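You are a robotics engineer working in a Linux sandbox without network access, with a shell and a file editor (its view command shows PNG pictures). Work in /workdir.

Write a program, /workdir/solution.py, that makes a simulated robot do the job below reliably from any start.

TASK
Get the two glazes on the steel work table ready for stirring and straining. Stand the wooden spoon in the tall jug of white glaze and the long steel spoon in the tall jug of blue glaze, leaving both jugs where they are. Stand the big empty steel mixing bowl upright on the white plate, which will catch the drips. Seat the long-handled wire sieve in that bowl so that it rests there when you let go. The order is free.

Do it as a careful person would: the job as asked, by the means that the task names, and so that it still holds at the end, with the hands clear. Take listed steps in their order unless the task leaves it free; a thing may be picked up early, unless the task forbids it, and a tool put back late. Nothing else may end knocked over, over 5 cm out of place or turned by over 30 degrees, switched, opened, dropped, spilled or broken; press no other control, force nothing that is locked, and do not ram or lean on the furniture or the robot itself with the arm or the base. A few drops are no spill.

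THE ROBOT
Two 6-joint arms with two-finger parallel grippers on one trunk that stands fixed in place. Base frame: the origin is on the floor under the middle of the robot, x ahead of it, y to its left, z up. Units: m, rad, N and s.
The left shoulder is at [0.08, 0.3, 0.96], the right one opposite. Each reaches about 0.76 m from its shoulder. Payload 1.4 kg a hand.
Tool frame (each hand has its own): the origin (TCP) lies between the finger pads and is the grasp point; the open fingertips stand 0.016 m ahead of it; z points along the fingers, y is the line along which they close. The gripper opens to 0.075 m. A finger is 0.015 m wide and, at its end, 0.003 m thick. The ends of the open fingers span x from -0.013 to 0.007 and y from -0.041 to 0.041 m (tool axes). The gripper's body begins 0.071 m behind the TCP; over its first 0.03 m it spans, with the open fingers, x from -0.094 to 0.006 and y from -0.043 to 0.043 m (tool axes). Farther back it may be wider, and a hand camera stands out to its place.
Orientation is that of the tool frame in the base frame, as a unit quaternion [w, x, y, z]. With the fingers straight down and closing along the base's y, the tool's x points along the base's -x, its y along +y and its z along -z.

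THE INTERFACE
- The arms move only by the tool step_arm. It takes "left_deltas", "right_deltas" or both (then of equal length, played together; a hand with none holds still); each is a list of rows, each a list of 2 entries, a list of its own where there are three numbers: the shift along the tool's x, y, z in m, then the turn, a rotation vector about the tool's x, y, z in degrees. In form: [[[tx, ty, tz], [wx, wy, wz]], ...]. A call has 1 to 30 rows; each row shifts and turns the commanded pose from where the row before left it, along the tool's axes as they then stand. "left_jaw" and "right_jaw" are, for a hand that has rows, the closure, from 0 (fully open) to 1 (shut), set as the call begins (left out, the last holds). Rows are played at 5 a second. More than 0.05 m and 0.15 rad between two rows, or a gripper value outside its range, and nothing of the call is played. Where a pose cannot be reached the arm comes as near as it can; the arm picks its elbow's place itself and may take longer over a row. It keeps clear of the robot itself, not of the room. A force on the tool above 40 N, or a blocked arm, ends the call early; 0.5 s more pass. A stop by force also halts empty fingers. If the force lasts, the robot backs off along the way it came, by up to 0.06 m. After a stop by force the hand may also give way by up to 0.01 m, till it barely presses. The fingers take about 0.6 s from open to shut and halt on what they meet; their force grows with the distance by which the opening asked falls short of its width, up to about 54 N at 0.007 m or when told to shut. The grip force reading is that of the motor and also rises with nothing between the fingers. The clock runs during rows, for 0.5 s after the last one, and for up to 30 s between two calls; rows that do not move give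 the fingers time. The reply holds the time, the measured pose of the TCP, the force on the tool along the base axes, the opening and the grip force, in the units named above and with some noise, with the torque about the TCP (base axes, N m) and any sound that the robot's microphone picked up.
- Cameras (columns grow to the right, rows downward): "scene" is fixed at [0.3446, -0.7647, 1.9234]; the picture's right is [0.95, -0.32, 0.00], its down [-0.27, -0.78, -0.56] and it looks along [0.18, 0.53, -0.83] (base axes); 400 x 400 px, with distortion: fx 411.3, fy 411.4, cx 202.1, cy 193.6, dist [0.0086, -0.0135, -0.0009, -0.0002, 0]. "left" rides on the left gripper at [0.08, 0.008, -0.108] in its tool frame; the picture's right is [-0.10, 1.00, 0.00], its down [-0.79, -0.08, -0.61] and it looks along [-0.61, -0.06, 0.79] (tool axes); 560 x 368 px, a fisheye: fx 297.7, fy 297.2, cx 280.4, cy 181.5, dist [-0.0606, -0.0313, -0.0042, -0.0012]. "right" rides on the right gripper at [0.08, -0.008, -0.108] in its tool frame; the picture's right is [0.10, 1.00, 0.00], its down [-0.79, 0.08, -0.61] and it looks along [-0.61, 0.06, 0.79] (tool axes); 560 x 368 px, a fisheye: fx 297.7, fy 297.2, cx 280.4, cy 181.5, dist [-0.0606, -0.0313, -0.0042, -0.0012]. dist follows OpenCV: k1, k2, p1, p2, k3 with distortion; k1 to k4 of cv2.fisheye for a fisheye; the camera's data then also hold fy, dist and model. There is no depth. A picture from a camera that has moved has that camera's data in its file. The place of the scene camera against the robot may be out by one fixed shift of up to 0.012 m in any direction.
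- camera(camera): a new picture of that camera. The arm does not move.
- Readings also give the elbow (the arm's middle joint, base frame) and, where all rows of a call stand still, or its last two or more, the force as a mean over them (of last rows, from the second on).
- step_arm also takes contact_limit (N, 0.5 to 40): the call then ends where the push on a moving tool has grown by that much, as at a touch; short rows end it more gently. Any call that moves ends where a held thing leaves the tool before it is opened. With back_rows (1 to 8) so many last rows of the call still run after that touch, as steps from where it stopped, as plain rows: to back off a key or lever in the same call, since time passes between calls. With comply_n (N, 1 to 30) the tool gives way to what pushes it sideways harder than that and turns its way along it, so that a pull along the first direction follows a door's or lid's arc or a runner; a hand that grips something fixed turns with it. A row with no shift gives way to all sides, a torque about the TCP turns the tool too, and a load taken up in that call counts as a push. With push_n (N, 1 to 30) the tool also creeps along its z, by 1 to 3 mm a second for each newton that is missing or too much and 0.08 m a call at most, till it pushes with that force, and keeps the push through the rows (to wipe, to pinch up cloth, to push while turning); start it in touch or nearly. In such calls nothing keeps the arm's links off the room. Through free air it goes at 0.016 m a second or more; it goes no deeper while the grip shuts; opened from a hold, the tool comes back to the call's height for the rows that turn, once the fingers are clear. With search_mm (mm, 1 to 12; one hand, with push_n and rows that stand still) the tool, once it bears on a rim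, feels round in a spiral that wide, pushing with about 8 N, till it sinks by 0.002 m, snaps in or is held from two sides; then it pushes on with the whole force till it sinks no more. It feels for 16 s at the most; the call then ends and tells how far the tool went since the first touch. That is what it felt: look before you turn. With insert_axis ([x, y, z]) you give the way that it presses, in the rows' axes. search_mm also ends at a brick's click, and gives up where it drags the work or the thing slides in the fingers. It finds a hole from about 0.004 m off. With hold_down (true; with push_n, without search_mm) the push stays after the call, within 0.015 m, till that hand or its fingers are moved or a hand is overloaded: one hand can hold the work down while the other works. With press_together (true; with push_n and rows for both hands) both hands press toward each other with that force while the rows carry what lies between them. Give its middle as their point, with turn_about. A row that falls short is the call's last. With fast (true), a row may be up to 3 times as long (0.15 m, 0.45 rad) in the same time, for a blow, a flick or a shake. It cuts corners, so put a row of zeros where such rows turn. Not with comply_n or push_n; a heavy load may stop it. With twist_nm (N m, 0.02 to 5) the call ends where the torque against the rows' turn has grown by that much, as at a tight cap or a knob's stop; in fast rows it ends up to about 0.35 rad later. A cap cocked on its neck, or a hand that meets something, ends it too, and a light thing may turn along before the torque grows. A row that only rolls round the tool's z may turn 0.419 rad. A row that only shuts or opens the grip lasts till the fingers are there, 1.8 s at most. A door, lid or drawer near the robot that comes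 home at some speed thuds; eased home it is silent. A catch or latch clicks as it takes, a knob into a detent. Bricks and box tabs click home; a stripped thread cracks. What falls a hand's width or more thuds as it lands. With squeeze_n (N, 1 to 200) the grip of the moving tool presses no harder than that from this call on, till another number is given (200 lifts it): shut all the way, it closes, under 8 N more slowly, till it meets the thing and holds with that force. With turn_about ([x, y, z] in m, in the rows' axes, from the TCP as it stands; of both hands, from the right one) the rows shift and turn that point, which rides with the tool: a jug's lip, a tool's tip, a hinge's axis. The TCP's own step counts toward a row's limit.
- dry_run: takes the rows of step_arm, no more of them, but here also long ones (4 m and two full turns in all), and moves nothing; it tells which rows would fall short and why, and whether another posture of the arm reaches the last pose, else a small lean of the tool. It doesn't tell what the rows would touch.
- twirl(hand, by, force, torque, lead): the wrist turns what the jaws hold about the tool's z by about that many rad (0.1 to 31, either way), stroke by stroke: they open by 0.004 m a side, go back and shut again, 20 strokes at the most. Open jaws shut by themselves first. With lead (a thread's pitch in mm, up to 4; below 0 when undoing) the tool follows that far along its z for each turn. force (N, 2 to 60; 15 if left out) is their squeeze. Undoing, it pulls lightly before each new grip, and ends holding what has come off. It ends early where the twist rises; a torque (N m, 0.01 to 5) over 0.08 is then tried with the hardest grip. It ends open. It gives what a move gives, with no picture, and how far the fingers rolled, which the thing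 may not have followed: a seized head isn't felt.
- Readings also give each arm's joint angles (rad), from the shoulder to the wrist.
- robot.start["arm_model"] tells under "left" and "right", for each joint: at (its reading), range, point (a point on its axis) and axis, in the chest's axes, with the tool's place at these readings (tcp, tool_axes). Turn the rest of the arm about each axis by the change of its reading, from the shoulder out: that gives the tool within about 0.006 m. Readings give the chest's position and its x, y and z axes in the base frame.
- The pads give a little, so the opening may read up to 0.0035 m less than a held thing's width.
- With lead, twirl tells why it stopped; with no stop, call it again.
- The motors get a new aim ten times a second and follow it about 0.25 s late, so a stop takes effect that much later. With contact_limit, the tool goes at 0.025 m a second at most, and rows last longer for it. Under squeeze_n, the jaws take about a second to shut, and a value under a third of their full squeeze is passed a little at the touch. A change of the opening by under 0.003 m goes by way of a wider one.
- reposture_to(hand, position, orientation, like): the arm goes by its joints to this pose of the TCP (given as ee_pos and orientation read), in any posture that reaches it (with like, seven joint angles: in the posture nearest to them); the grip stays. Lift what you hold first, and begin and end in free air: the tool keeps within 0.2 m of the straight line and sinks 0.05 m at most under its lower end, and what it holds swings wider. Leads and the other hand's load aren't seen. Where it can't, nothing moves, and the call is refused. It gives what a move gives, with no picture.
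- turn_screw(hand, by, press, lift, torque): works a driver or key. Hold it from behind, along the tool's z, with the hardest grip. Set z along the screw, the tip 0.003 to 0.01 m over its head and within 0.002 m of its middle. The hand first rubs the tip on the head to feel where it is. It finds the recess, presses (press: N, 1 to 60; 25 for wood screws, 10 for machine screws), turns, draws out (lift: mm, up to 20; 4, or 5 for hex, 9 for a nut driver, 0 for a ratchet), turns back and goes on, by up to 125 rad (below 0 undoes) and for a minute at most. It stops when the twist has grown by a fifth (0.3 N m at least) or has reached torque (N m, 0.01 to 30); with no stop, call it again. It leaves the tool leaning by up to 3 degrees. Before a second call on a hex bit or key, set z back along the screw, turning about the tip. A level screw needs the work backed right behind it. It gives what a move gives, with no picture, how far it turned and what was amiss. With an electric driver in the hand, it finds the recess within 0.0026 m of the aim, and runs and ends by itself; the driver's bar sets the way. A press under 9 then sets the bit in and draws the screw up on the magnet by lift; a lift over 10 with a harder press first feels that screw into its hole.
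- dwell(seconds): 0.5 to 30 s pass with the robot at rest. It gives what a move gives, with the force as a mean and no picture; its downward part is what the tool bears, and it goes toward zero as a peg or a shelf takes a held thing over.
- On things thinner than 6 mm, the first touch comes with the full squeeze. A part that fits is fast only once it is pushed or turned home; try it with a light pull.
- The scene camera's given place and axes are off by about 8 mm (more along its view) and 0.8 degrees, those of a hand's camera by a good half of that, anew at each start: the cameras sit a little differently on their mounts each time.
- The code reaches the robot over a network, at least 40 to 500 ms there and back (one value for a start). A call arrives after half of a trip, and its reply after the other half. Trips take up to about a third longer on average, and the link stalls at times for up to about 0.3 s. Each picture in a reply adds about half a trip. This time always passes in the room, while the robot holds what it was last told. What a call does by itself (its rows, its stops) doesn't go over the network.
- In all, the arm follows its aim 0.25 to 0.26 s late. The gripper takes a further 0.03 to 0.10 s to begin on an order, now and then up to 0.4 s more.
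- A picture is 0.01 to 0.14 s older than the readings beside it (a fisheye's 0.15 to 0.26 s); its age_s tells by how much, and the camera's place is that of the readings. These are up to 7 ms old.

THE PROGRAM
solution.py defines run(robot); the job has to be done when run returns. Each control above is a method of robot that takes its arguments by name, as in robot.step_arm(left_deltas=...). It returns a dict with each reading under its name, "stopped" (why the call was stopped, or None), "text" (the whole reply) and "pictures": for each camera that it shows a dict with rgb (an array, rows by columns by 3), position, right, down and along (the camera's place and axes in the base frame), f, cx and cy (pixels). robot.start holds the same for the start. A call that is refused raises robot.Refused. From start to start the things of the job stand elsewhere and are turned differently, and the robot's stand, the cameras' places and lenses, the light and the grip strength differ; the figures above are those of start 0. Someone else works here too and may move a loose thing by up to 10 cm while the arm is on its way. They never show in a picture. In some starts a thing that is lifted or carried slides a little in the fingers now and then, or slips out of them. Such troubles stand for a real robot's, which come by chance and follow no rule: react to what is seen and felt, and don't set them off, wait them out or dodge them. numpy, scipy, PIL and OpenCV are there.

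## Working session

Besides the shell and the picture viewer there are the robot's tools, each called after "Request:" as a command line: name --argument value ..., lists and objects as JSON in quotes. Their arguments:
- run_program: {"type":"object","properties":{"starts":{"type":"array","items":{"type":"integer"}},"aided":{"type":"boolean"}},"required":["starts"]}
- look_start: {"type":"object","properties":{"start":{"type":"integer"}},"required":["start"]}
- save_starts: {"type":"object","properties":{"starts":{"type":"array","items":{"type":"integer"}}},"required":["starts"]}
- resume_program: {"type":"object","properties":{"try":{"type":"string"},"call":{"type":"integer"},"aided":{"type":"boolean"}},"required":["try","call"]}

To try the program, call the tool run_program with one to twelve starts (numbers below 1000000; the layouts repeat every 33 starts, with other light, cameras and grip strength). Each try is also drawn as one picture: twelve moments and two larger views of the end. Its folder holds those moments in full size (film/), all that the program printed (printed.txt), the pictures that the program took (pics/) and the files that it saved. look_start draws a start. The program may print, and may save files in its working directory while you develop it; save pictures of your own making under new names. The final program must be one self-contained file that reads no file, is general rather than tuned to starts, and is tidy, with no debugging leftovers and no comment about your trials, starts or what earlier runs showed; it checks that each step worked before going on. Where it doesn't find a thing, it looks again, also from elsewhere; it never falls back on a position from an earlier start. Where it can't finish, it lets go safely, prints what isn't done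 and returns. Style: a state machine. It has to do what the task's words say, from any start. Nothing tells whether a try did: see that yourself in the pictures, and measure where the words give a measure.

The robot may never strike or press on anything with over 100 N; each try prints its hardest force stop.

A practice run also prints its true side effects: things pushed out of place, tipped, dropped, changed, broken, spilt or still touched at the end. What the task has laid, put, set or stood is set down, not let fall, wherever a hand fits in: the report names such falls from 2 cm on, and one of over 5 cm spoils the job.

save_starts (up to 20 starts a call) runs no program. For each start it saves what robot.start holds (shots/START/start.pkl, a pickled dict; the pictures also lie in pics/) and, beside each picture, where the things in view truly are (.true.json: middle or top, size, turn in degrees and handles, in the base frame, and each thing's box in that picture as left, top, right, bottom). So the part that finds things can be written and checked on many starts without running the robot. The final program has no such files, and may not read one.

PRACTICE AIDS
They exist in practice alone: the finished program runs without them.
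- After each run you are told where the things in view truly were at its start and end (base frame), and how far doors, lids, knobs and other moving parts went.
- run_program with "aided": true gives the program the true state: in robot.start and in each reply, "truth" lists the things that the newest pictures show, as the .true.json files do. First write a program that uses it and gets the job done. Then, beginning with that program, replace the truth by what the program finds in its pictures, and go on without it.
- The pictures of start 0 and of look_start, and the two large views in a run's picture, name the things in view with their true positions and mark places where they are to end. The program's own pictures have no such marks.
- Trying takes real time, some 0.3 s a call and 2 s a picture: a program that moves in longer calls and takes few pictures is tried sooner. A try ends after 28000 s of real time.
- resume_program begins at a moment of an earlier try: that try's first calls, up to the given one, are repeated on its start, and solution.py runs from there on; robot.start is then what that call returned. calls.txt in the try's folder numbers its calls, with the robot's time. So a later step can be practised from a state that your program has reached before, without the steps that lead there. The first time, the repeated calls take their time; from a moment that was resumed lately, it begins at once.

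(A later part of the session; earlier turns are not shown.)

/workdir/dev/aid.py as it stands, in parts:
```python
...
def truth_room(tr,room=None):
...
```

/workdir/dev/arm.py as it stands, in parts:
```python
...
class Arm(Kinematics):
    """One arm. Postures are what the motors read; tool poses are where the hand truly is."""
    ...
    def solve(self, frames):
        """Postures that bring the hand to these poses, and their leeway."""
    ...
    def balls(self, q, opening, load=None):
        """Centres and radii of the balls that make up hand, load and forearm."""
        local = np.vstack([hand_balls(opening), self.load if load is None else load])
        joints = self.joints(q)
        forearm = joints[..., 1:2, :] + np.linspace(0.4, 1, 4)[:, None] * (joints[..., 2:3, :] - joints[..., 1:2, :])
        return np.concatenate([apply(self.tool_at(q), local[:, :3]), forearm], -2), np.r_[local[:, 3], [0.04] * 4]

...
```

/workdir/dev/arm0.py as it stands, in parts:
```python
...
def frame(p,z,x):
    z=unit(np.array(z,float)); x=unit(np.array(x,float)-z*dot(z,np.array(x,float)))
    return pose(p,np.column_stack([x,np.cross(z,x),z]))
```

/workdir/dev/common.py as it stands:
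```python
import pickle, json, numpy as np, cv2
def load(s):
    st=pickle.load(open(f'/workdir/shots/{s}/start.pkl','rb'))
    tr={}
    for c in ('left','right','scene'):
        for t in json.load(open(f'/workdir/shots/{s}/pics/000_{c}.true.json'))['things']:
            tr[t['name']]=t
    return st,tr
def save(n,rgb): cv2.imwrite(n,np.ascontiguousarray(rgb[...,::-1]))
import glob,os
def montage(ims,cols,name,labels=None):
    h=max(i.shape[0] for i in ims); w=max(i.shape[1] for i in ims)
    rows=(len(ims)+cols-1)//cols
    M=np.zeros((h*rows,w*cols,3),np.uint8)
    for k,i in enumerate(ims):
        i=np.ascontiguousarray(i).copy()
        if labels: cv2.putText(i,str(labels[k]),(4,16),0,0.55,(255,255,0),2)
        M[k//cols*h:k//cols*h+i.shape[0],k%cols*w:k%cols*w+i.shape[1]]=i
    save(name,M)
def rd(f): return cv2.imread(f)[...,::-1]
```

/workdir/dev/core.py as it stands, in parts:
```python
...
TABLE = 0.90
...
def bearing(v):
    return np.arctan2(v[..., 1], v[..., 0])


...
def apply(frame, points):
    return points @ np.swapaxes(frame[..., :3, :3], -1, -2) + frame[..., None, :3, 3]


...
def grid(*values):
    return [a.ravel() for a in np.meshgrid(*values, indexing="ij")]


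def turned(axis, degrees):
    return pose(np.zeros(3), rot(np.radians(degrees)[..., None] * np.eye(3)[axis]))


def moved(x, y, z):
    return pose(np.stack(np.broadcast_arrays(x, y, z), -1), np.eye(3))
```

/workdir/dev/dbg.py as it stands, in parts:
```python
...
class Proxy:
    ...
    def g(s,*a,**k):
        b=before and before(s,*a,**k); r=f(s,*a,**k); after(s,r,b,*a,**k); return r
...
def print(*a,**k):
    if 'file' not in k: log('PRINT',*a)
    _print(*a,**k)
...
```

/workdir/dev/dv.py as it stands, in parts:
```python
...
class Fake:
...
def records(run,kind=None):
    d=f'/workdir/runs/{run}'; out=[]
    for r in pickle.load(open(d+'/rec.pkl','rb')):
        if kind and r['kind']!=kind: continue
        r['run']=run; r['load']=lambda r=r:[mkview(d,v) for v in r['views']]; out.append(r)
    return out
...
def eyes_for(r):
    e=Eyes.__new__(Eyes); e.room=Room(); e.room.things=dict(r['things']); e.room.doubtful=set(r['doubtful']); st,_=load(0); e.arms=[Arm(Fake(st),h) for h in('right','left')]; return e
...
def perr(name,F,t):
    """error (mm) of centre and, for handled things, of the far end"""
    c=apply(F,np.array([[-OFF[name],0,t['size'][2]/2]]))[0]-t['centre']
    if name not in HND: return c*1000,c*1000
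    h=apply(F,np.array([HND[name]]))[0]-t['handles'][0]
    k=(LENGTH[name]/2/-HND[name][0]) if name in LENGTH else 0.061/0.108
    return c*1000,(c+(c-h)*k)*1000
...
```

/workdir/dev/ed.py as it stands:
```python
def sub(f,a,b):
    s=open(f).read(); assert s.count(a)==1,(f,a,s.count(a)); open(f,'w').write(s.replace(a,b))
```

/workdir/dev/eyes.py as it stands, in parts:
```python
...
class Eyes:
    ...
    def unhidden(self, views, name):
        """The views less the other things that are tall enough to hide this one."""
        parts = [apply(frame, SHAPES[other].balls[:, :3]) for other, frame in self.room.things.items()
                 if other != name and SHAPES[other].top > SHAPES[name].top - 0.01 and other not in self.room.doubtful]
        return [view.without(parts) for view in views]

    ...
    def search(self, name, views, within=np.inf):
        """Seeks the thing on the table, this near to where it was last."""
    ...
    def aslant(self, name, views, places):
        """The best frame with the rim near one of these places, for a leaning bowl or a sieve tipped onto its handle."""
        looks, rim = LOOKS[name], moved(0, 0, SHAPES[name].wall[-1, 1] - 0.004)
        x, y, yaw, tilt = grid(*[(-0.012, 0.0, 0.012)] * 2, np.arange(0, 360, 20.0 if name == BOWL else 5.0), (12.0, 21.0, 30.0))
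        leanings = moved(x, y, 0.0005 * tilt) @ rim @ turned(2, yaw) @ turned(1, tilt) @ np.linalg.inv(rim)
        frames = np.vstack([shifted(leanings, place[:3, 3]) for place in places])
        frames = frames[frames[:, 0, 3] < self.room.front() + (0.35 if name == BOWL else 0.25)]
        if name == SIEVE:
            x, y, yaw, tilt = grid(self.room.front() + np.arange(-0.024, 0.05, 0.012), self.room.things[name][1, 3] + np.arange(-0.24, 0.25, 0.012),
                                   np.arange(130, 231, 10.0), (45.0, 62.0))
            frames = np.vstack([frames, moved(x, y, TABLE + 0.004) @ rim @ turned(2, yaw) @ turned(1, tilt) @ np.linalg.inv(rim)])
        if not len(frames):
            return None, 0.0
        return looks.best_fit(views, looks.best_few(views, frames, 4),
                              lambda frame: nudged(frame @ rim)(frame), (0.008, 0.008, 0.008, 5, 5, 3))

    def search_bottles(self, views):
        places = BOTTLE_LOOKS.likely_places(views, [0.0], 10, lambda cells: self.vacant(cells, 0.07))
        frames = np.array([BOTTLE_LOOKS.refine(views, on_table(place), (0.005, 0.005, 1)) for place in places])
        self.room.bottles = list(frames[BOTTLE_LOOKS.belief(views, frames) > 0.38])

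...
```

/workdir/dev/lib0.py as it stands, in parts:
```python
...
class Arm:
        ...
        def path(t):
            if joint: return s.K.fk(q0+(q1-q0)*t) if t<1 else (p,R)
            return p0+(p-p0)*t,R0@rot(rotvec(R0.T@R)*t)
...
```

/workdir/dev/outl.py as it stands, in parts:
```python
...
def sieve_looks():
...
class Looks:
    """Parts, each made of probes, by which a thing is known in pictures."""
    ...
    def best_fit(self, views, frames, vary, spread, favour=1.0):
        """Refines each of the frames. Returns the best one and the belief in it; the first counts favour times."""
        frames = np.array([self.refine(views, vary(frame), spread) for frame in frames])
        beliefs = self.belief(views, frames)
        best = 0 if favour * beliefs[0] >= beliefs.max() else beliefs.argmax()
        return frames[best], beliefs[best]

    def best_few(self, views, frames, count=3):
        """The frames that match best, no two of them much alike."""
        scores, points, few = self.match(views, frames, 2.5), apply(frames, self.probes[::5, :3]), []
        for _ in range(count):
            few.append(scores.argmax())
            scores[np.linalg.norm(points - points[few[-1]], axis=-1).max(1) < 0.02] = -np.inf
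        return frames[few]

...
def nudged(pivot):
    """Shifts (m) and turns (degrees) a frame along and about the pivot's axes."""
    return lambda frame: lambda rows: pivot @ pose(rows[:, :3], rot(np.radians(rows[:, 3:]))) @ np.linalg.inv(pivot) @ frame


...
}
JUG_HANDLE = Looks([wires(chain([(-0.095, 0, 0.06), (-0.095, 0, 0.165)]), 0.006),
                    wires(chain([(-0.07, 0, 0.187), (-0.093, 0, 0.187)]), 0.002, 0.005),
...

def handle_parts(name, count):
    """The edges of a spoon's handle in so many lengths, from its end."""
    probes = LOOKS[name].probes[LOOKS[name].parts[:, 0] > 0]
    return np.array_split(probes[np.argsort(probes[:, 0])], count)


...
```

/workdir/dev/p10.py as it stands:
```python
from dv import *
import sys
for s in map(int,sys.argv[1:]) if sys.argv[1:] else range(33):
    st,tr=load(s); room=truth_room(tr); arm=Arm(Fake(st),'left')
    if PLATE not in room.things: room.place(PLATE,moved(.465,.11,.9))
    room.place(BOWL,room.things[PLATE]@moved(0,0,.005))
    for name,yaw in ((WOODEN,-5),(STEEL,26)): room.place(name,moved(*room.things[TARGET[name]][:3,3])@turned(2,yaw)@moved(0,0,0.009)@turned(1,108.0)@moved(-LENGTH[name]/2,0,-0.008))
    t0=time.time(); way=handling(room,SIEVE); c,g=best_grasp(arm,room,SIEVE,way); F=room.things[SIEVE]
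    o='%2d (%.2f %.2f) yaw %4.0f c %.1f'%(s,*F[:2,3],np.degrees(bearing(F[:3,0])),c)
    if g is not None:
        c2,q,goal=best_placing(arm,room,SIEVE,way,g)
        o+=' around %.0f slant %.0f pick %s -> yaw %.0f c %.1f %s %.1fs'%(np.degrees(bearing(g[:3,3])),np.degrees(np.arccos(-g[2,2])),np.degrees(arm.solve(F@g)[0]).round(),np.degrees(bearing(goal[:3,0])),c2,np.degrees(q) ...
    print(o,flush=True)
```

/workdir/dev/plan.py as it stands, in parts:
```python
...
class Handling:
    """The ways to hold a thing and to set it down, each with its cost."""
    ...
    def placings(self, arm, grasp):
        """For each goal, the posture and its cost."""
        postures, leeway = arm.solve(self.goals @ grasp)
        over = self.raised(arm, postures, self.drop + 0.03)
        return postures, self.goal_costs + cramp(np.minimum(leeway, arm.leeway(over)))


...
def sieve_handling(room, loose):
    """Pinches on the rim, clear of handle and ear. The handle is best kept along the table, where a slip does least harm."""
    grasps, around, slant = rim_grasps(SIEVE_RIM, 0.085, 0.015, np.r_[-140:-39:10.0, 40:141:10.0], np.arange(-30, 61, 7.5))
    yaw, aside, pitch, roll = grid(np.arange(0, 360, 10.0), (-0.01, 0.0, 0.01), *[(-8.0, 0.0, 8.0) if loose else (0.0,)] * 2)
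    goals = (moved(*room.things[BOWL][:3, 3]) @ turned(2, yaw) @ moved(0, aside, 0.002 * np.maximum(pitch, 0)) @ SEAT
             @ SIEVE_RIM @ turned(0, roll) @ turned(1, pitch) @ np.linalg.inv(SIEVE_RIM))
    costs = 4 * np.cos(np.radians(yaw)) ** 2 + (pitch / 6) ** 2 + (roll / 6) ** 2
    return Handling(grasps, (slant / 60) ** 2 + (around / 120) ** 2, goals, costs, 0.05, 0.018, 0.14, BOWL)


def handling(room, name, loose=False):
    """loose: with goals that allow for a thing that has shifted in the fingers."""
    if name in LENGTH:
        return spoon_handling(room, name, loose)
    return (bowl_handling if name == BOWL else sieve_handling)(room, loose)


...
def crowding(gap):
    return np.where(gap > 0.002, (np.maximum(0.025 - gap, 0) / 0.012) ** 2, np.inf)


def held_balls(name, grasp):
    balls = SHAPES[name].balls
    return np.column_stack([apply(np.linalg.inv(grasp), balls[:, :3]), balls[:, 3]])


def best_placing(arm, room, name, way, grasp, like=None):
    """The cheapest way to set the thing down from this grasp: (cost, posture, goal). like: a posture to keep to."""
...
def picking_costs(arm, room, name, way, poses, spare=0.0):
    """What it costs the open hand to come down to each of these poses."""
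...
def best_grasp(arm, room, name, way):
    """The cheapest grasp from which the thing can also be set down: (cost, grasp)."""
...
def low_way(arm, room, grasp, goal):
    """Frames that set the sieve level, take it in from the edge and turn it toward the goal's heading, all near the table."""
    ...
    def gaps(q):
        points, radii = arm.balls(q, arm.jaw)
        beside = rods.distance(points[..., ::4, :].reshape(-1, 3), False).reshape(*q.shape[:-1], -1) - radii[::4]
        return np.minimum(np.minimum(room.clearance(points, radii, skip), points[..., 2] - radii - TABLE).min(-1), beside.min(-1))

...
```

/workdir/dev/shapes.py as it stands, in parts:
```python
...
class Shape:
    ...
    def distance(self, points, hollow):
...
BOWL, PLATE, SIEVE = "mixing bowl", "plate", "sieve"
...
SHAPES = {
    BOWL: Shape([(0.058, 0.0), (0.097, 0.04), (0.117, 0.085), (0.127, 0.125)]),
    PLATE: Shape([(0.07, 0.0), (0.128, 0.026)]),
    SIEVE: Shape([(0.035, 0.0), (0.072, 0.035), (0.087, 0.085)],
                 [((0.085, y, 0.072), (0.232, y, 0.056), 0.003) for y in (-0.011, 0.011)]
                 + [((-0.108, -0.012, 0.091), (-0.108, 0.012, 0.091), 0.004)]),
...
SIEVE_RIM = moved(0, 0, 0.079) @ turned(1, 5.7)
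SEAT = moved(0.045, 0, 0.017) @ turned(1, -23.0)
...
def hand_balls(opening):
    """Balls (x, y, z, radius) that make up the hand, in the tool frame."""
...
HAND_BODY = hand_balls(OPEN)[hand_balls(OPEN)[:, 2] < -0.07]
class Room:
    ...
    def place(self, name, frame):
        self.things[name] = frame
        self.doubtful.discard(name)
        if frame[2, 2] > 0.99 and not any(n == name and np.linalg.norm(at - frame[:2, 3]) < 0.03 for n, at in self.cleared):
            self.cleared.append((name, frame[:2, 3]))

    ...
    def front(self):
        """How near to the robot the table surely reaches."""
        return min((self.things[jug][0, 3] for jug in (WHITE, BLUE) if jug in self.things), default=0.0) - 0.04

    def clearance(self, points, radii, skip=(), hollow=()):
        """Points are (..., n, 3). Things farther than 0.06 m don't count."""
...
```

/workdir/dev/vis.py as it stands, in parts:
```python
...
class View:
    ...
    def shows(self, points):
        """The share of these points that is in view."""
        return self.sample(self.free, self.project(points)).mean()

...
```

```bash
cd /workdir/dev; cat dv.py | head -70; cat > p11.py <<'E'
from dv import *
import sys
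for run in sys.argv[1:]:
    r=[r for r in records(run,'search') if r['args'][0]==SIEVE and SIEVE in r['things'] and r['truth'][SIEVE]['tilt']>40][0]
    e=eyes_for(r); vs=r['load'](); ok=e.search(SIEVE,vs,*r['args'][1:]); room=e.room; F=room.things[SIEVE]
    st,tr=load(int(run.split('start')[1])%33); arm=Arm(Fake(st),'left')
    print(run,ok,F[:3,3],np.degrees(bearing(F[:3,0])),np.degrees(np.arccos(F[2,2])))
    way=handling(room,SIEVE)
    own = SHAPES[SIEVE].distance(apply(way.grasps, HAND_BODY[:, :3]).reshape(-1, 3), True)
    c0=crowding((own.reshape(-1, len(HAND_BODY)) - HAND_BODY[:, 3]).min(1) + 0.005)
    q,lee=arm.solve(F@way.grasps); c1=picking_costs(arm,room,SIEVE,way,F@way.grasps)
    c2=way.placings(arm,way.grasps[:,None])[1].min(1)
    print('own',np.isfinite(c0).sum(),'lee',(lee>0.045).sum(),'pick',np.isfinite(c1).sum(),'place',np.isfinite(c2).sum(),'own&pick',np.isfinite(c0+c1).sum(),'all',np.isfinite(c0+c1+c2).sum())
    for i in np.argsort(c0+c1)[:12]: g=way.grasps[i]; print('  around %.0f slant %.0f'%(np.degrees(bearing(g[:3,3])),np.degrees(np.arccos(-g[2,2]))),g[:3,2].round(2),'%.1f %.1f %.1f'%(c0[i],c1[i],c2[i]),np.degrees(q[i]).round(),(F@g)[:3,3].round(3))
E
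OMP_NUM_THREADS=1 python p11.py 029_start223 027_start211
```

```text
from common import *
import time
for f in ('core','shapes','vis','outl','eyes','arm','plan','job','aid'): exec(compile(open(f'/workdir/dev/{f}.py').read(),f+'.py','exec'))
np.set_printoptions(precision=2,suppress=True,linewidth=200)
class Fake:
    def __init__(s,st): s.start=st
def pics(run,cam):
    d=glob.glob(f'/workdir/runs/{run}')[0]; out=[]
    for f in sorted(glob.glob(d+f'/pics/*_{cam}.png')):
        p=json.load(open(f[:-4]+'.json')); p['rgb']=np.ascontiguousarray(rd(f)); p['file']=f; out.append(p)
    return out
def draw(im,view,w,F,col,sc=1):
    a,b=(view.project(apply(F,w[:,k:k+3])) for k in (0,3))
    for p,q in zip((a+.5)*sc-.5,(b+.5)*sc-.5):
        if max(abs(p).max(),abs(q).max())<3000: cv2.line(im,tuple(np.int32(p*16)),tuple(np.int32(q*16)),col,1,cv2.LINE_AA,4)
SURV=(0,1,7,11,27,32,3,5,13,14,19,22,29,36)
def survey(s):
    st,tr=load(s); A={h:Arm(Fake(st),h) for h in ('right','left')}; V={}
    cf=f'/tmp/cal{s}.pkl'; C=pickle.load(open(cf,'rb')) if os.path.exists(cf) else {}
    run=[r for r in (f'008_start{s}',f'012_start{s}') if os.path.exists('/workdir/runs/'+r)][0]
    for h,a in A.items():
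        a.reply={h+'_opening':0.004}
        if h in C: a.turn_error,a.mount=C[h]
        V[h]=[a.view(p) for p in pics(run,h)[1:]]
        if h not in C: a.calibrate(V[h]); C[h]=(a.turn_error,a.mount)
    pickle.dump(C,open(cf,'wb')); V['scene']=View(pics(run,'scene')[-1])
    return st,tr,A,V
def records(run,kind=None):
    d=f'/workdir/runs/{run}'; out=[]
    for r in pickle.load(open(d+'/rec.pkl','rb')):
        if kind and r['kind']!=kind: continue
        r['run']=run; r['load']=lambda r=r:[mkview(d,v) for v in r['views']]; out.append(r)
    return out
def mkview(d,v):
    w=View.__new__(View); w.__dict__.update(v); w.free=cv2.imdecode(v['free'],0); w.fields={}
    cams=[int(l.split()[0]) for l in open(d+'/calls.txt') if l.split()[-1]=='camera']
    files=[f for f in sorted(glob.glob(d+'/pics/*.png'),key=lambda f:int(os.path.basename(f).split('_')[0])) if not os.path.basename(f).startswith('000')]
    w.file=files[cams.index(v['index'])]; assert v['camera'] in w.file
    w.rgb=np.ascontiguousarray(rd(w.file)); return w
def shown(v,sc=1):
    im=v.rgb.copy(); im[v.free==0]=(im[v.free==0]*0.6+[0,0,90]).astype(np.uint8); return cv2.resize(im,None,fx=sc,fy=sc,interpolation=cv2.INTER_CUBIC)
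class Hand:
    def __init__(s,a): s.hand,s.T,s.o=a
    def tool(s): return s.T
    def reading(s,k): return s.o
def eyes_for(r):
    e=Eyes.__new__(Eyes); e.room=Room(); e.room.things=dict(r['things']); e.room.doubtful=set(r['doubtful']); st,_=load(0); e.arms=[Arm(Fake(st),h) for h in('right','left')]; return e
def edges(name): return LOOKS[name].probes[LOOKS[name].probes[:,7]==0]
OFF={v[0]:v[1] for v in NAMES.values()}
HND={WOODEN:(-0.059,0,0.006),STEEL:(-0.037,0,0.010),SIEVE:(0.169,0,0.061)}
def perr(name,F,t):
    """error (mm) of centre and, for handled things, of the far end"""
    c=apply(F,np.array([[-OFF[name],0,t['size'][2]/2]]))[0]-t['centre']
    if name not in HND: return c*1000,c*1000
    h=apply(F,np.array([HND[name]]))[0]-t['handles'][0]
    k=(LENGTH[name]/2/-HND[name][0]) if name in LENGTH else 0.061/0.108
    return c*1000,(c+(c-h)*k)*1000
def corr_of(run):
    out={}
    for l in open(f'/workdir/runs/{run}/log.txt'):
        if 'aligned' in l:
            a=[np.array(x.split(']')[0].split(),float) for x in l.split('[')[1:]]; out[l.split()[1]]=pose(a[0]/1000,rot(np.radians(a[1])))
    return out
029_start223 True [0.51 0.57 0.95] -164.59795838472735 64.02346931833125
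own 558 lee 222 pick 172 place 572 own&pick 172 all 172
  around -141 slant 20 [ 0.3  -0.17 -0.94] 0.0 0.0 0.5 [ 40.  21.  65.  51. -19.  72.] [0.47 0.63 1.04]
  around -141 slant 14 [-0.02  0.23 -0.97] 0.0 0.0 0.5 [ 57.  34.  69.  36. -59. -97.] [0.47 0.63 1.04]
  around -141 slant 14 [ 0.22 -0.07 -0.97] 0.0 0.0 0.1 [ 43.  20.  68.  47. -28.  73.] [0.47 0.63 1.04]
  around -141 slant 20 [-0.11  0.33 -0.94] 0.0 0.0 0.5 [ 58.  38.  67.  33. -67. -98.] [0.47 0.63 1.04]
  around -141 slant 9 [ 0.14  0.03 -0.99] 0.0 0.0 0.1 [ 46.  20.  71.  43. -37.  74.] [0.47 0.63 1.04]
  around -141 slant 9 [ 0.14  0.03 -0.99] 0.0 0.0 1.0 [ 55.  28.  70.  42. -43. -97.] [0.47 0.63 1.04]
  around -141 slant 8 [ 0.06  0.13 -0.99] 0.0 0.0 0.0 [ 49.  20.  73.  40. -46.  75.] [0.47 0.63 1.04]
  around -141 slant 8 [ 0.06  0.13 -0.99] 0.0 0.0 0.6 [ 56.  31.  70.  39. -51. -97.] [0.47 0.63 1.04]
  around -141 slant 14 [ 0.22 -0.07 -0.97] 0.0 0.0 1.0 [ 53.  25.  71.  44. -34. -98.] [0.47 0.63 1.04]
  around -141 slant 20 [-0.11  0.33 -0.94] 0.0 0.0 0.0 [ 53.  23.  75.  32. -64.  75.] [0.47 0.63 1.04]
  around -141 slant 20 [ 0.3  -0.17 -0.94] 0.0 0.0 1.1 [ 51.  23.  70.  47. -26. -99.] [0.47 0.63 1.04]
  around -141 slant 14 [-0.02  0.23 -0.97] 0.0 0.0 0.0 [ 51.  22.  74.  36. -55.  75.] [0.47 0.63 1.04]
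027_start211 False [0.5  0.59 0.9 ] -125.23812476761556 nan
own 558 lee 133 pick 133 place 572 own&pick 121 all 121
  around -131 slant 50 [-0.51  0.57 -0.64] 0.0 0.0 0.0 [ 49.  37.  54.  47. -31.  19.] [0.47 0.67 0.97]
  around -131 slant 57 [-0.58  0.61 -0.54] 0.0 0.0 0.0 [ 50.  32.  68.  31. -34.  16.] [0.47 0.67 0.97]
  around 81 slant 45 [-0.7  -0.06 -0.71] 0.0 0.0 0.0 [ 18.  39.  49.  55.  28. -14.] [0.55 0.53 0.96]
  around 91 slant 52 [-0.77 -0.15 -0.62] 0.0 0.0 0.0 [ 17.  40.  51.  49.  36. -20.] [0.56 0.54 0.96]
  around 71 slant 38 [-0.61  0.   -0.79] 0.0 0.0 0.2 [18. 40. 45. 62. 21. -7.] [0.54 0.52 0.96]
  around 51 slant 31 [-0.5   0.1  -0.86] 0.0 0.0 1.8 [20. 36. 52. 64. 12. 11.] [0.52 0.51 0.96]
  around 81 slant 52 [-0.79 -0.02 -0.62] 0.0 0.0 0.1 [ 17.  33.  64.  38.  30. -11.] [0.55 0.53 0.96]
  around 41 slant 51 [-0.63  0.45 -0.63] 0.0 0.0 0.3 [24. 14. 93. 22. -3. 24.] [0.5  0.51 0.96]
  around 41 slant 25 [-0.41  0.07 -0.91] 0.0 0.0 3.8 [20. 39. 46. 73. 10. 19.] [0.5  0.51 0.96]
  around 41 slant 31 [-0.48  0.17 -0.86] 0.0 0.0 3.4 [20. 30. 61. 59.  8. 21.] [0.5  0.51 0.96]
  around 41 slant 37 [-0.54  0.27 -0.8 ] 0.0 0.0 1.8 [21. 24. 73. 47.  4. 22.] [0.5  0.51 0.96]
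  around 41 slant 44 [-0.59  0.36 -0.72] 0.0 0.0 0.8 [23. 18. 83. 34.  1. 23.] [0.5  0.51 0.96]/workdir/dev/p11.py:7: RuntimeWarning: invalid value encountered in arccos
  print(run,ok,F[:3,3],np.degrees(bearing(F[:3,0])),np.degrees(np.arccos(F[2,2])))
```

```bash
cd /workdir/dev; cat >> p11.py <<'E'
    print(best_grasp(arm,room,SIEVE,way)[0], {k:v[:3,3].round(2) for k,v in room.things.items()})
    c=c0+c1+c2
    for i in np.argsort(c)[:70:4]: g=way.grasps[i]; print('  around %.0f slant %.0f'%(np.degrees(bearing(g[:3,3])),np.degrees(np.arccos(-g[2,2]))),'%.1f'%c[i],best_placing(arm,room,SIEVE,way,g)[0])
E
OMP_NUM_THREADS=1 python p11.py 029_start223 | tail -20; sed -n 1,25p ../runs/029_start223/log.txt | cut -c1-150
```

```text
  around -141 slant 14 [-0.02  0.23 -0.97] 0.0 0.0 0.0 [ 51.  22.  74.  36. -55.  75.] [0.47 0.63 1.04]
inf {'mixing bowl': array([0.51, 0.22, 0.9 ]), 'blue jug': array([ 0.51, -0.01,  0.9 ]), 'plate': array([0.51, 0.21, 0.9 ]), 'sieve': array([0.51, 0.57, 0.95]), 'white jug': array([ 0.49, -0.16,  0.9 ]), 'wooden spoon': array([ 0.46, -0.37,  0.9 ]), 'steel spoon': array([ 0.52, -0.4 ,  0.9 ])}
  around 141 slant 57 0.0 inf
  around 121 slant 15 0.0 inf
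  around 61 slant 29 0.0 inf
  around 101 slant 12 0.0 inf
  around 91 slant 12 0.0 inf
  around 81 slant 13 0.0 inf
  around 141 slant 20 0.0 inf
  around 141 slant 49 0.0 inf
  around -111 slant 20 0.0 inf
  around -101 slant 14 0.0 inf
  around -101 slant 11 0.0 inf
  around -121 slant 22 0.0 inf
  around -121 slant 13 0.0 inf
  around -131 slant 9 0.0 inf
  around 131 slant 14 0.0 inf
  around -81 slant 16 0.0 inf
  around 71 slant 14 0.1 inf
  around -121 slant 20 0.1 inf
SURVEY None call 0 t 0.0
  calibrated right [-0.2 -2.5  1.1  3.6]
  calibrated left [ 0.6 -0.2 -0.  -2.6]
  search mixing bowl True 0.80 at [ 0.649 -0.396  0.9  ] yaw 0 tilt 0 ERR [-1.  4.  1.] true yaw 90 tilt 0 age 0 3.0s
  search blue jug True 0.46 at [ 0.509 -0.012  0.9  ] yaw 16 tilt 0 ERR [-1.  1.  0.] true yaw 16 tilt 0 age 0 3.4s
  search plate True 0.89 at [0.511 0.209 0.9  ] yaw 0 tilt 0 ERR [-4. -1.  0.] true yaw 90 tilt 0 age 5 3.4s
  search sieve True 0.55 at [0.583 0.53  0.9  ] yaw 176 tilt 0 ERR [-4. -1.  1.] h [-3. -0.  0.] true yaw 176 tilt 0 age 0 3.4s
  search white jug True 0.50 at [ 0.486 -0.162  0.9  ] yaw -75 tilt 0 ERR [-1.  7. -0.] true yaw -75 tilt 0 age 0 3.2s
  search wooden spoon True 0.80 at [ 0.457 -0.374  0.9  ] yaw 90 tilt 0 ERR [-3.  6.  0.] h [-3.  6.  0.] true yaw 90 tilt 0 age 0 3.9s
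  search steel spoon True 0.96 at [ 0.519 -0.396  0.9  ] yaw 89 tilt 0 ERR [-1.  4. -1.] h [-1.  4.  0.] true yaw 90 tilt 0 age 0 4.5s
  aligned scene [-1. -1.  1.] [-0.6 -0.1 -0.4]
  bottles [ 0.479 -0.598] [ 0.48  -0.706] [ 0.492 -0.651]
LOCATE mixing bowl call 46 t 79.0
APPROACH mixing bowl call 46 t 79.0
  plan right direct [-0.091  0.077  0.1  ] [ 0.57  0.45 -0.69] [ -9.  21.  70.  50.  31. -57.] 0.2s
AIM mixing bowl call 47 t 111.1
  recheck mixing bowl 1.05 seen 111 at [ 0.649 -0.397  0.9  ] yaw -0 tilt 0 ERR [-1.  3.  1.] true yaw 90 tilt 0 age 0
  recheck mixing bowl 1.01 seen 117 at [ 0.648 -0.397  0.9  ] yaw -0 tilt 0 ERR [-2.  3.  1.] true yaw 90 tilt 0 age 0
GRASP mixing bowl call 54 t 115.9
  grip 0.0 -> 0.0139 call 60
CARRY mixing bowl call 60 t 125.6
  over change inf [ 52.  44.  35.  59.  25. -48.] 0.4s
ALIGN mixing bowl call 62 t 134.5
  held mixing bowl 0.53 shift [ 7.  6. -1.] turn [ 3. -0.  2.] open 0.0139 at [0.489 0.179 1.027] yaw 47 tilt 9 ERR [-3.  2. -1.] true yaw 137 tilt 10
  recheck plate 1.01 seen 85 at [0.51  0.213 0.9  ] yaw 0 tilt 0 ERR [-5.  3.  0.] true yaw 90 tilt 0 age 0
```

```bash
cd /workdir/dev; cat >> p11.py <<'E'
    g=way.grasps[np.argsort(c)[8]]; (P,C),ld=way.placings(arm,g),held_balls(SIEVE,g)
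    for i in np.argsort(C)[:6]:
        pts,rad=arm.balls(P[i][None],way.release,ld); gaps=room.clearance(pts,rad,skip=(SIEVE,),hollow=(BOWL,)); mine=slice(-4-len(ld),-4)
        gaps[:,mine]=room.clearance(pts[:,mine],rad[mine],skip=(SIEVE,BOWL,PLATE)); j=gaps[0].argmin(); print(C[i],gaps.min(),j,len(rad)-4-len(ld),pts[0,j],np.degrees(bearing(way.goals[i][:3,0])))
    print(room.things[BOWL])
E
OMP_NUM_THREADS=1 python p11.py 029_start223 | tail -10; grep -n "plan\|APPROACH\|search" ../runs/029_start223/log.txt | cut -c1-170 | sed -n 9,22p
```

```text
1.4997597826618576e-32 -0.011136418759736151 55 65 [0.38 0.16 1.01] 89.99999999999999
1.4997597826618576e-32 -0.02057247018107012 55 65 [0.4  0.16 1.01] 89.99999999999999
1.4997597826618576e-32 -0.020346143193982626 55 65 [0.39 0.16 1.01] 89.99999999999999
0.12061475842818317 -0.020572470549777754 55 65 [0.41 0.15 1.01] 100.0
0.12061475842818317 -0.02034614286636103 55 65 [0.4  0.14 1.01] 100.0
0.12061475842818317 -0.011136418484753087 55 65 [0.39 0.14 1.01] 100.0
[[ 1.    0.01  0.    0.51]
 [-0.01  1.    0.    0.22]
 [ 0.    0.    1.    0.91]
 [ 0.    0.    0.    1.  ]]
15:  plan right direct [-0.091  0.077  0.1  ] [ 0.57  0.45 -0.69] [ -9.  21.  70.  50.  31. -57.] 0.2s
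30:  search mixing bowl True 0.91 at [0.509 0.215 0.905] yaw -0 tilt 0 ERR [-3. -3.  1.] true yaw 144 tilt 0 age 0 1.6s
32:APPROACH sieve call 87 t 178.2
33:  plan left direct [0.061 0.053 0.058] [-0.08 -0.33 -0.94] [  21.   36.   49.   82.   15. -102.] 0.7s
53:  search sieve True 0.49 at [0.508 0.573 0.952] yaw -165 tilt 64 ERR [-3. 11.  5.] h [-3. 20.  3.] true yaw -152 tilt 64 age 0 4.4s
54:APPROACH sieve call 129 t 242.4
55:PRINT APPROACH: no way to take hold of the sieve
59:  search sieve True 0.51 at [0.508 0.573 0.951] yaw -154 tilt 64 ERR [-1.  3.  5.] h [-1.  2.  3.] true yaw -152 tilt 64 age 0 4.8s
60:APPROACH sieve call 145 t 272.7
61:PRINT APPROACH: no way to take hold of the sieve
65:  search sieve True 0.49 at [0.509 0.574 0.951] yaw -155 tilt 64 ERR [-1.  4.  4.] h [-0.  4.  3.] true yaw -152 tilt 64 age 0 4.7s
66:APPROACH sieve call 161 t 303.7
67:PRINT APPROACH: no way to take hold of the sieve
71:  search sieve True 0.43 at [0.508 0.57  0.955] yaw -167 tilt 64 ERR [-3.  9.  7.] h [-3. 20.  4.] true yaw -152 tilt 64 age 0 4.7s
```

```bash
cd /workdir/dev; python - <<'E'
from ed import sub
sub('plan.py','''    yaw, aside, pitch, roll = grid(np.arange(0, 360, 10.0), (-0.01''','''    hand = hand_balls(0.018)
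    gaps = SHAPES[BOWL].distance(apply(SEAT @ grasps, hand[:, :3]).reshape(-1, 3), True).reshape(len(grasps), -1)
    grasp_costs = (slant / 60) ** 2 + (around / 120) ** 2 + crowding((gaps - hand[:, 3]).min(1)) / 2
    yaw, aside, pitch, roll = grid(np.arange(0, 360, 10.0), (-0.01''')
sub('plan.py','''Handling(grasps, (slant / 60) ** 2 + (around / 120) ** 2, goals, costs, 0.05, 0.018''','''Handling(grasps, grasp_costs, goals, costs, 0.05, 0.018''')
E
cat > p12.py <<'E'
from dv import *
import sys
st,tr=load(4); room=truth_room(tr); arm=Arm(Fake(st),'left')
room.place(BOWL,room.things[PLATE]@moved(0,0,.005))
way=handling(room,SIEVE); ok=np.isfinite(way.grasp_costs); print(ok.sum(),len(ok))
ar=np.degrees(bearing(way.grasps[:,:3,3])).round(-1)
for a in np.unique(ar): print(a,(ok&(ar==a)).sum(),'%.1f'%way.grasp_costs[ar==a].min(),end=' | ')
print()
rim=moved(0,0,0.081)
for y in (0.42,0.55,0.68):
  for yaw in (125,150,180,210,235):
    F=moved(room.front()-0.007,y,TABLE+0.004)@rim@turned(2,float(yaw))@turned(1,64.0)@np.linalg.inv(rim); room.place(SIEVE,F)
    c,g=best_grasp(arm,room,SIEVE,way); o='y %.2f yaw %d c %.1f'%(y,yaw,c)
    if g is not None:
        c2,q,goal=best_placing(arm,room,SIEVE,way,g); fr=low_way(arm,room,g,goal); qs,lee=arm.solve(fr@g)
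        o+=' around %.0f pick %s z %s -> yaw %.0f low %d %s yaw %.0f lee %.2f'%(np.degrees(bearing(g[:3,3])),np.degrees(arm.solve(F@g)[0]).round(),(F@g)[:3,2],np.degrees(bearing(goal[:3,0])),len(fr),fr[-1,:3,3],np.degrees(bearing(fr[-1,:3,0])),lee.min())
    print(o)
E
OMP_NUM_THREADS=1 python p12.py; OMP_NUM_THREADS=1 python p10.py | cut -c1-150
```

```text
60 572
-140.0 0 inf | -130.0 0 inf | -120.0 0 inf | -110.0 0 inf | -100.0 0 inf | -90.0 0 inf | -80.0 1 2.4 | -70.0 3 1.9 | -60.0 6 1.6 | -50.0 9 1.4 | -40.0 11 1.3 | 40.0 11 1.3 | 50.0 9 1.4 | 60.0 6 1.6 | 70.0 3 1.9 | 80.0 1 2.4 | 90.0 0 inf | 100.0 0 inf | 110.0 0 inf | 120.0 0 inf | 130.0 0 inf | 140.0 0 inf | 
y 0.42 yaw 125 c 6.5 around 71 pick [ 43.   6. 121.  34. -59. -85.] z [ 0.7  -0.52 -0.49] -> yaw 90 low 13 [0.58 0.42 0.93] yaw 90 lee 0.26
y 0.42 yaw 150 c 7.9 around -71 pick [  44.   40.   70.   75.  -60. -110.] z [ 0.58 -0.65 -0.49] -> yaw -120 low 1 [0.5  0.38 0.97] yaw 150 lee 0.14
y 0.42 yaw 180 c inf
y 0.42 yaw 210 c inf
y 0.42 yaw 235 c inf
y 0.55 yaw 125 c 6.5 around 71 pick [ 58.  31.  85.  71. -60. -56.] z [ 0.7  -0.52 -0.49] -> yaw 90 low 13 [0.56 0.52 0.93] yaw 96 lee 0.15
y 0.55 yaw 150 c 7.0 around 71 pick [  51.    9.  122.   10.  -50. -111.] z [ 0.85 -0.17 -0.49] -> yaw 90 low 13 [0.56 0.52 0.93] yaw 100 lee 0.13
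y 0.55 yaw 180 c inf
y 0.55 yaw 210 c inf
y 0.55 yaw 235 c inf
y 0.68 yaw 125 c 8.1 around 61 pick [ 66.  59.  37.  94. -57. -40.] z [ 0.73 -0.42 -0.53] -> yaw 90 low 13 [0.52 0.65 0.93] yaw 113 lee 0.05
y 0.68 yaw 150 c 6.5 around 71 pick [ 62.  31.  88.  35. -57. -94.] z [ 0.85 -0.17 -0.49] -> yaw 90 low 13 [0.48 0.65 0.93] yaw 110 lee 0.12
y 0.68 yaw 180 c inf
y 0.68 yaw 210 c inf
y 0.68 yaw 235 c inf
 0 (0.48 0.42) yaw   95 c 2.5 around 51 slant 19 pick [ 32.  20.  72.  71. -10. -27.] -> yaw 90 c 1.2 [-15.  22.  61.  83.  25. -61.] 0.2s
 1 (0.54 0.51) yaw  147 c 2.5 around 51 slant 19 pick [ 28.  23.  69.  71.   8. -80.] -> yaw 90 c 1.2 [ -7.  31.  47.  84.  22. -52.] 0.2s
 2 (0.48 0.56) yaw -172 c 3.2 around 41 slant 20 pick [  28.   18.   75.   75.   16. -111.] -> yaw 90 c 1.4 [ -5.  22.  61.  79.  19. -41.] 0.3s
 3 (0.48 0.47) yaw  160 c 2.5 around 51 slant 19 pick [  21.    8.   87.   70.   13. -100.] -> yaw 90 c 1.2 [-15.  22.  61.  83.  25. -61.] 0.3s
 4 (0.51 0.43) yaw   85 c 2.5 around 51 slant 19 pick [ 32.  33.  54.  79. -12. -17.] -> yaw 90 c 1.2 [-15.  22.  61.  83.  25. -60.] 0.2s
 5 (0.63 0.50) yaw  178 c 3.8 around 41 slant 20 pick [  16.   52.   21.   96.   17. -113.] -> yaw 90 c 1.5 [-11.  39.  35.  90.  21. -47.] 0.2s
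 6 (0.59 0.46) yaw  178 c 3.4 around -41 slant 44 pick [ 26.  24.  75.  37.   2. -26.] -> yaw 100 c 1.7 [-5. 37. 39. 80. -9. 22.] 0.2s
 7 (0.47 0.50) yaw  175 c 2.7 around 41 slant 20 pick [  24.    9.   87.   70.   14. -101.] -> yaw 90 c 1.4 [-12.  24.  57.  83.  21. -48.] 0.2s
 8 (0.52 0.42) yaw   89 c 2.5 around 51 slant 19 pick [ 30.  31.  57.  77. -11. -23.] -> yaw 90 c 1.2 [-15.  22.  61.  83.  25. -61.] 0.2s
 9 (0.48 0.48) yaw -167 c 3.4 around -41 slant 44 pick [ 31.   2. 103.  32.   9. -33.] -> yaw 100 c 1.7 [-5. 37. 39. 80. -9. 22.] 0.2s
10 (0.58 0.41) yaw -177 c 3.4 around -41 slant 44 pick [ 19.  18.  84.  35.  11. -35.] -> yaw 100 c 1.7 [-5. 37. 39. 80. -9. 22.] 0.1s
11 (0.52 0.55) yaw  -93 c 3.5 around -51 slant 19 pick [24. 24. 67. 71. -7. 78.] -> yaw -120 c 2.2 [-20.  22.  61.  80. -23.  55.] 0.3s
12 (0.49 0.48) yaw -177 c 3.4 around -41 slant 44 pick [ 35.   6.  98.  31.  -1. -23.] -> yaw 100 c 1.7 [-5. 37. 39. 80. -9. 22.] 0.2s
13 (0.48 0.59) yaw  -91 c 3.5 around -51 slant 19 pick [31. 21. 72. 70. -9. 83.] -> yaw -120 c 2.2 [-13.  19.  65.  83. -25.  63.] 0.4s
14 (0.64 0.47) yaw -176 c 4.4 around -41 slant 44 pick [ 23.  34.  60.  42.   8. -33.] -> yaw 120 c 2.7 [ 0. 41. 31. 81. -3.  9.] 0.1s
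15 (0.58 0.50) yaw -178 c 3.4 around -41 slant 44 pick [ 30.  26.  73.  37.   3. -27.] -> yaw 100 c 1.7 [-5. 37. 39. 80. -9. 22.] 0.2s
16 (0.52 0.56) yaw  -91 c 3.5 around -51 slant 19 pick [25. 24. 67. 71. -7. 77.] -> yaw -120 c 2.2 [-20.  22.  61.  81. -23.  55.] 0.3s
17 (0.49 0.48) yaw -170 c 3.4 around -41 slant 44 pick [ 32.   4. 100.  32.   7. -31.] -> yaw 100 c 1.7 [-5. 37. 39. 80. -9. 22.] 0.2s
18 (0.49 0.48) yaw  168 c 2.7 around 41 slant 20 pick [ 23.   9.  87.  69.  13. -96.] -> yaw 90 c 1.4 [-12.  24.  57.  83.  21. -48.] 0.2s
19 (0.47 0.54) yaw  -93 c 3.5 around -51 slant 19 pick [26. 13. 82. 68. -8. 80.] -> yaw -120 c 2.2 [-20.  22.  61.  81. -23.  55.] 0.3s
20 (0.49 0.50) yaw -160 c 3.4 around -41 slant 44 pick [ 31.   4. 101.  33.  14. -39.] -> yaw 100 c 1.7 [-5. 37. 39. 80. -9. 22.] 0.2s
21 (0.54 0.54) yaw  -89 c 3.5 around -51 slant 19 pick [21. 27. 63. 72. -5. 72.] -> yaw -120 c 2.2 [-20.  22.  61.  81. -23.  55.] 0.3s
22 (0.47 0.46) yaw   86 c 2.5 around 51 slant 19 pick [ 38.  29.  59.  78. -13. -12.] -> yaw 90 c 1.2 [ -8.  19.  66.  78.  23. -53.] 0.2s
23 (0.53 0.43) yaw   89 c 2.5 around 51 slant 19 pick [ 31.  34.  52.  79. -11. -22.] -> yaw 90 c 1.2 [-15.  22.  61.  83.  25. -60.] 0.2s
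24 (0.64 0.47) yaw  179 c 4.5 around -41 slant 44 pick [ 24.  35.  59.  42.   4. -29.] -> yaw 120 c 2.8 [ 0. 41. 31. 81. -3.  9.] 0.1s
25 (0.59 0.53) yaw  176 c 2.7 around 41 slant 20 pick [  21.   37.   47.   83.   15. -106.] -> yaw 90 c 1.4 [ -5.  22.  61.  79.  19. -41.] 0.2s
26 (0.50 0.42) yaw   95 c 2.5 around 51 slant 19 pick [ 31.  24.  68.  72.  -9. -28.] -> yaw 90 c 1.2 [-15.  22.  61.  83.  25. -61.] 0.2s
27 (0.54 0.44) yaw -180 c 2.8 around -41 slant 37 pick [ 27.  17.  82.  44.  -1. -27.] -> yaw 90 c 1.3 [-14.  39.  34.  90.  -7.  24.] 0.2s
28 (0.48 0.49) yaw -168 c 3.4 around -41 slant 44 pick [ 33.   3. 102.  32.   7. -31.] -> yaw 100 c 1.7 [-5. 37. 39. 80. -9. 22.] 0.2s
29 (0.46 0.37) yaw   90 c 2.5 around 51 slant 19 pick [ 28.  13.  82.  69. -10. -26.] -> yaw 90 c 1.2 [-25.  16.  68.  86.  27. -71.] 0.2s
30 (0.47 0.53) yaw -155 c 3.4 around -41 slant 44 pick [ 35.   3. 102.  33.  14. -39.] -> yaw 100 c 1.7 [-5. 37. 39. 80. -9. 22.] 0.2s
31 (0.48 0.43) yaw   94 c 2.5 around 51 slant 19 pick [ 33.  21.  71.  72. -10. -25.] -> yaw 90 c 1.2 [-15.  22.  61.  83.  25. -61.] 0.2s
32 (0.54 0.64) yaw -180 c 2.7 around 41 slant 20 pick [ 35.  40.  43.  82.  13. -96.] -> yaw 90 c 1.4 [ 11.  10.  77.  71.  13. -25.] 0.3s
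```

```bash
cd /workdir/dev; mkdir -p bak20; cp core.py shapes.py vis.py outl.py eyes.py arm.py plan.py job.py dbg.py bak20/; python - <<'E'
from ed import sub
sub('outl.py','''JUG_HANDLE = Looks(''','''RIM_LOOKS = Looks(np.array_split(np.vstack(sieve_looks()[:2]), 4))
JUG_HANDLE = Looks(''')
sub('outl.py','''def handle_parts(name, count):''','''def overhangs(name, frame):
    """Whether this is the sieve, rolled to the table's edge with its handle hanging down."""
    return name == SIEVE and frame[2, 2] < 0.8


def handle_parts(name, count):''')
sub('eyes.py','''        if name == SIEVE:
            x, y, yaw, tilt = grid(self.room.front() + np.arange(-0.024, 0.05, 0.012), self.room.things[name][1, 3] + np.arange(-0.24, 0.25, 0.012),
                                   np.arange(130, 231, 10.0), (45.0, 62.0))
            frames = np.vstack([frames, moved(x, y, TABLE + 0.004) @ rim @ turned(2, yaw) @ turned(1, tilt) @ np.linalg.inv(rim)])
''','')
sub('eyes.py','''    def search_bottles(self, views):''','''    def overhanging(self, views):
        """The best frame for the sieve lying on its side at the table's edge, where little more than its rim shows."""
        x, y, yaw = grid(self.room.front() + np.arange(-0.03, 0.06, 0.012),
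                         self.room.things[SIEVE][1, 3] + np.arange(-0.24, 0.25, 0.012), np.arange(110, 251, 7.0))
        frames = moved(x, y, TABLE + 0.083) @ turned(2, yaw) @ turned(1, 64.0) @ np.linalg.inv(SIEVE_RIM) @ turned(1, 0.0)
        return RIM_LOOKS.best_fit(views, RIM_LOOKS.best_few(views, frames, 4),
                                  lambda frame: nudged(frame @ SIEVE_RIM)(frame), (0.008, 0.008, 0.008, 4, 6, 0.1))

    def search_bottles(self, views):''')
E
cat > t11.py <<'E'
from dv import *
import sys
runs=sorted(os.path.basename(d) for d in glob.glob('/workdir/runs/02[6-9]_*'))
for run in runs:
  rs=[r for r in records(run,'search') if r['args'][0]==SIEVE and SIEVE in r['things']]
  tip=[r for r in rs if r['truth'][SIEVE]['tilt']>40 and r['truth'][SIEVE]['centre'][2]>0.5]; neg=[r for r in rs if r not in tip] if 0 else [r for r in rs if not any(r is t for t in tip)]
  for r in tip[:2]+neg[:1]+neg[-1:][:len(neg)>1]:
    e=eyes_for(r); vs=e.unhidden(r['load'](),SIEVE); t0=time.time(); F,b=e.overhanging(vs); t=r['truth'][SIEVE]
    print(run,r['n'],len(vs),'TIP' if any(r is x for x in tip) else 'neg','%.2f'%b,'tilt %.0f yaw %.0f'%(np.degrees(np.arccos(F[2,2])),np.degrees(bearing(F[:3,0]))),((F@SIEVE_RIM)[:3,3]-[e.room.front(),0,TABLE]).round(3),perr(SIEVE,F,t)[0].round(),t['yaw'],t['tilt'],'%.1fs'%(time.time()-t0),flush=True)
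E
sed -i 's/ @ turned(1, 64.0) @ np.linalg.inv(SIEVE_RIM) @ turned(1, 0.0)/ @ turned(1, 70.0) @ np.linalg.inv(SIEVE_RIM)/' eyes.py; OMP_NUM_THREADS=1 timeout 570 python t11.py
```

```text
026_start202 118 8 neg 0.24 tilt 65 yaw 109 [0.04 0.25 0.08] [   7. -256.  -19.] 135.0 27 0.8s
026_start211 151 8 TIP 0.67 tilt 61 yaw -151 [-0.04  0.54  0.09] [-20.  18.   5.] -123.0 64 1.2s
026_start211 177 14 TIP 0.70 tilt 61 yaw -151 [-0.04  0.54  0.09] [-20.  19.   4.] -123.0 64 1.9s
026_start211 120 8 neg 0.35 tilt 60 yaw -110 [0.04 0.56 0.08] [ 17.  31. -32.] -125.0 3 1.2s
026_start66 117 8 neg 0.23 tilt 65 yaw 123 [-0.    0.24  0.09] [  -5. -232.  -30.] 156.0 0 0.9s
026_start88 122 8 neg 0.33 tilt 60 yaw -110 [0.03 0.44 0.08] [ 27. -71. -38.] 157.0 0 0.9s
026_start88 197 8 neg 0.14 tilt 60 yaw -131 [0.01 0.15 0.09] [  -2. -140.  -73.] 130.0 25 0.7s
027_start200 125 8 TIP 0.75 tilt 65 yaw -174 [-0.01  0.51  0.09] [ -2. -21.   7.] 153.0 64 1.2s
027_start200 151 14 TIP 0.79 tilt 65 yaw -174 [-0.01  0.51  0.09] [ -3. -21.   6.] 153.0 64 1.9s
027_start204 127 8 TIP 0.74 tilt 64 yaw -173 [-0.01  0.44  0.09] [ -2. -20.   8.] 158.0 64 1.2s
027_start204 153 14 TIP 0.79 tilt 64 yaw -173 [-0.01  0.44  0.09] [ -2. -19.   6.] 158.0 64 1.8s
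027_start211 149 8 TIP 0.68 tilt 62 yaw -160 [-0.01  0.5   0.09] [-10. -10.   9.] 168.0 64 1.3s
027_start211 175 14 TIP 0.70 tilt 62 yaw -166 [-0.01  0.5   0.09] [-9. -8.  4.] 168.0 64 1.9s
027_start211 115 8 neg 0.38 tilt 60 yaw -110 [0.04 0.57 0.08] [ 19.  33. -36.] -126.0 3 1.2s
027_start215 189 8 neg 0.18 tilt 64 yaw 130 [0.02 0.24 0.08] [ 130. -516.  882.] -11.0 174 0.9s
027_start215 260 23 neg 0.19 tilt 64 yaw -166 [-0.01  0.31  0.09] [ 111. -441.  892.] -11.0 174 2.0s
027_start218 117 8 neg 0.29 tilt 64 yaw 109 [0.04 0.25 0.09] [ 219. -307.  887.] -17.0 174 1.2s
027_start218 188 23 neg 0.23 tilt 63 yaw -173 [-0.    0.29  0.08] [ 179. -258.  884.] -17.0 174 2.1s
027_start223 129 8 neg 0.22 tilt 67 yaw -180 [-0.01  0.43  0.08] [175. -20. 885.] -9.0 174 1.1s
027_start223 200 23 neg 0.21 tilt 61 yaw 117 [0.03 0.3  0.08] [ 206. -155.  886.] -9.0 174 2.1s
027_start225 118 8 TIP 0.62 tilt 64 yaw 174 [-0.01  0.46  0.09] [-7. 17.  5.] -155.0 64 1.2s
027_start225 144 14 TIP 0.68 tilt 64 yaw 180 [-0.01  0.46  0.09] [-8. 16. 10.] -155.0 64 2.0s
027_start228 119 8 TIP 0.69 tilt 62 yaw -174 [-0.02  0.51  0.09] [-14.  16.  10.] -150.0 64 1.2s
027_start228 145 14 TIP 0.73 tilt 62 yaw -174 [-0.02  0.52  0.09] [-14.  18.   8.] -150.0 64 1.7s
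029_start200 124 8 neg 0.22 tilt 66 yaw 124 [0.02 0.29 0.08] [ -14. -283.  -18.] 156.0 31 1.0s
029_start200 202 8 neg 0.21 tilt 59 yaw 111 [0.04 0.29 0.09] [ -15. -268.  -23.] 116.0 15 0.8s
029_start204 125 8 neg 0.25 tilt 65 yaw 110 [0.03 0.24 0.08] [ -44. -290.  -23.] 139.0 17 0.8s
029_start204 204 8 neg 0.22 tilt 63 yaw 110 [0.03 0.24 0.08] [ -37. -265.  -27.] 109.0 15 0.8s
029_start211 120 8 neg 0.40 tilt 55 yaw -117 [0.02 0.56 0.08] [-19.  36. -25.] -99.0 15 1.2s
029_start211 271 23 neg 0.16 tilt 64 yaw -166 [-0.01  0.43  0.09] [  75. -303.  888.] -22.0 174 2.3s
029_start215 125 8 neg 0.31 tilt 72 yaw -173 [-0.02  0.29  0.08] [-54.  77. -81.] 111.0 24 1.0s
029_start215 196 23 neg 0.38 tilt 73 yaw -166 [-0.02  0.29  0.09] [-51.  72. -69.] 111.0 24 2.0s
029_start223 129 8 TIP 0.76 tilt 63 yaw -180 [-0.01  0.57  0.09] [-5. 14.  7.] -152.0 64 1.0s
029_start223 145 8 TIP 0.80 tilt 64 yaw -174 [-0.01  0.56  0.09] [-5. 11.  8.] -152.0 64 1.1s
029_start225 128 8 neg 0.36 tilt 65 yaw 109 [0.04 0.2  0.08] [-101. -304.  -25.] 124.0 15 0.7s
029_start225 206 8 neg 0.32 tilt 66 yaw 109 [0.04 0.2  0.08] [ -82. -255.  -27.] 103.0 15 0.5s
029_start228 122 8 TIP 0.62 tilt 61 yaw -110 [-0.03  0.48  0.09] [ 1. -5.  8.] -139.0 64 1.1s
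029_start228 148 14 TIP 0.68 tilt 62 yaw -110 [-0.03  0.48  0.09] [ 1. -5.  9.] -139.0 64 1.8s
029_start228 223 8 neg 0.32 tilt 68 yaw 180 [-0.02  0.37  0.08] [ 143. -152.  885.] -10.0 174 1.2s
029_start228 294 23 neg 0.27 tilt 66 yaw 109 [0.05 0.26 0.08] [ 202. -270.  885.] -10.0 174 1.9s
```

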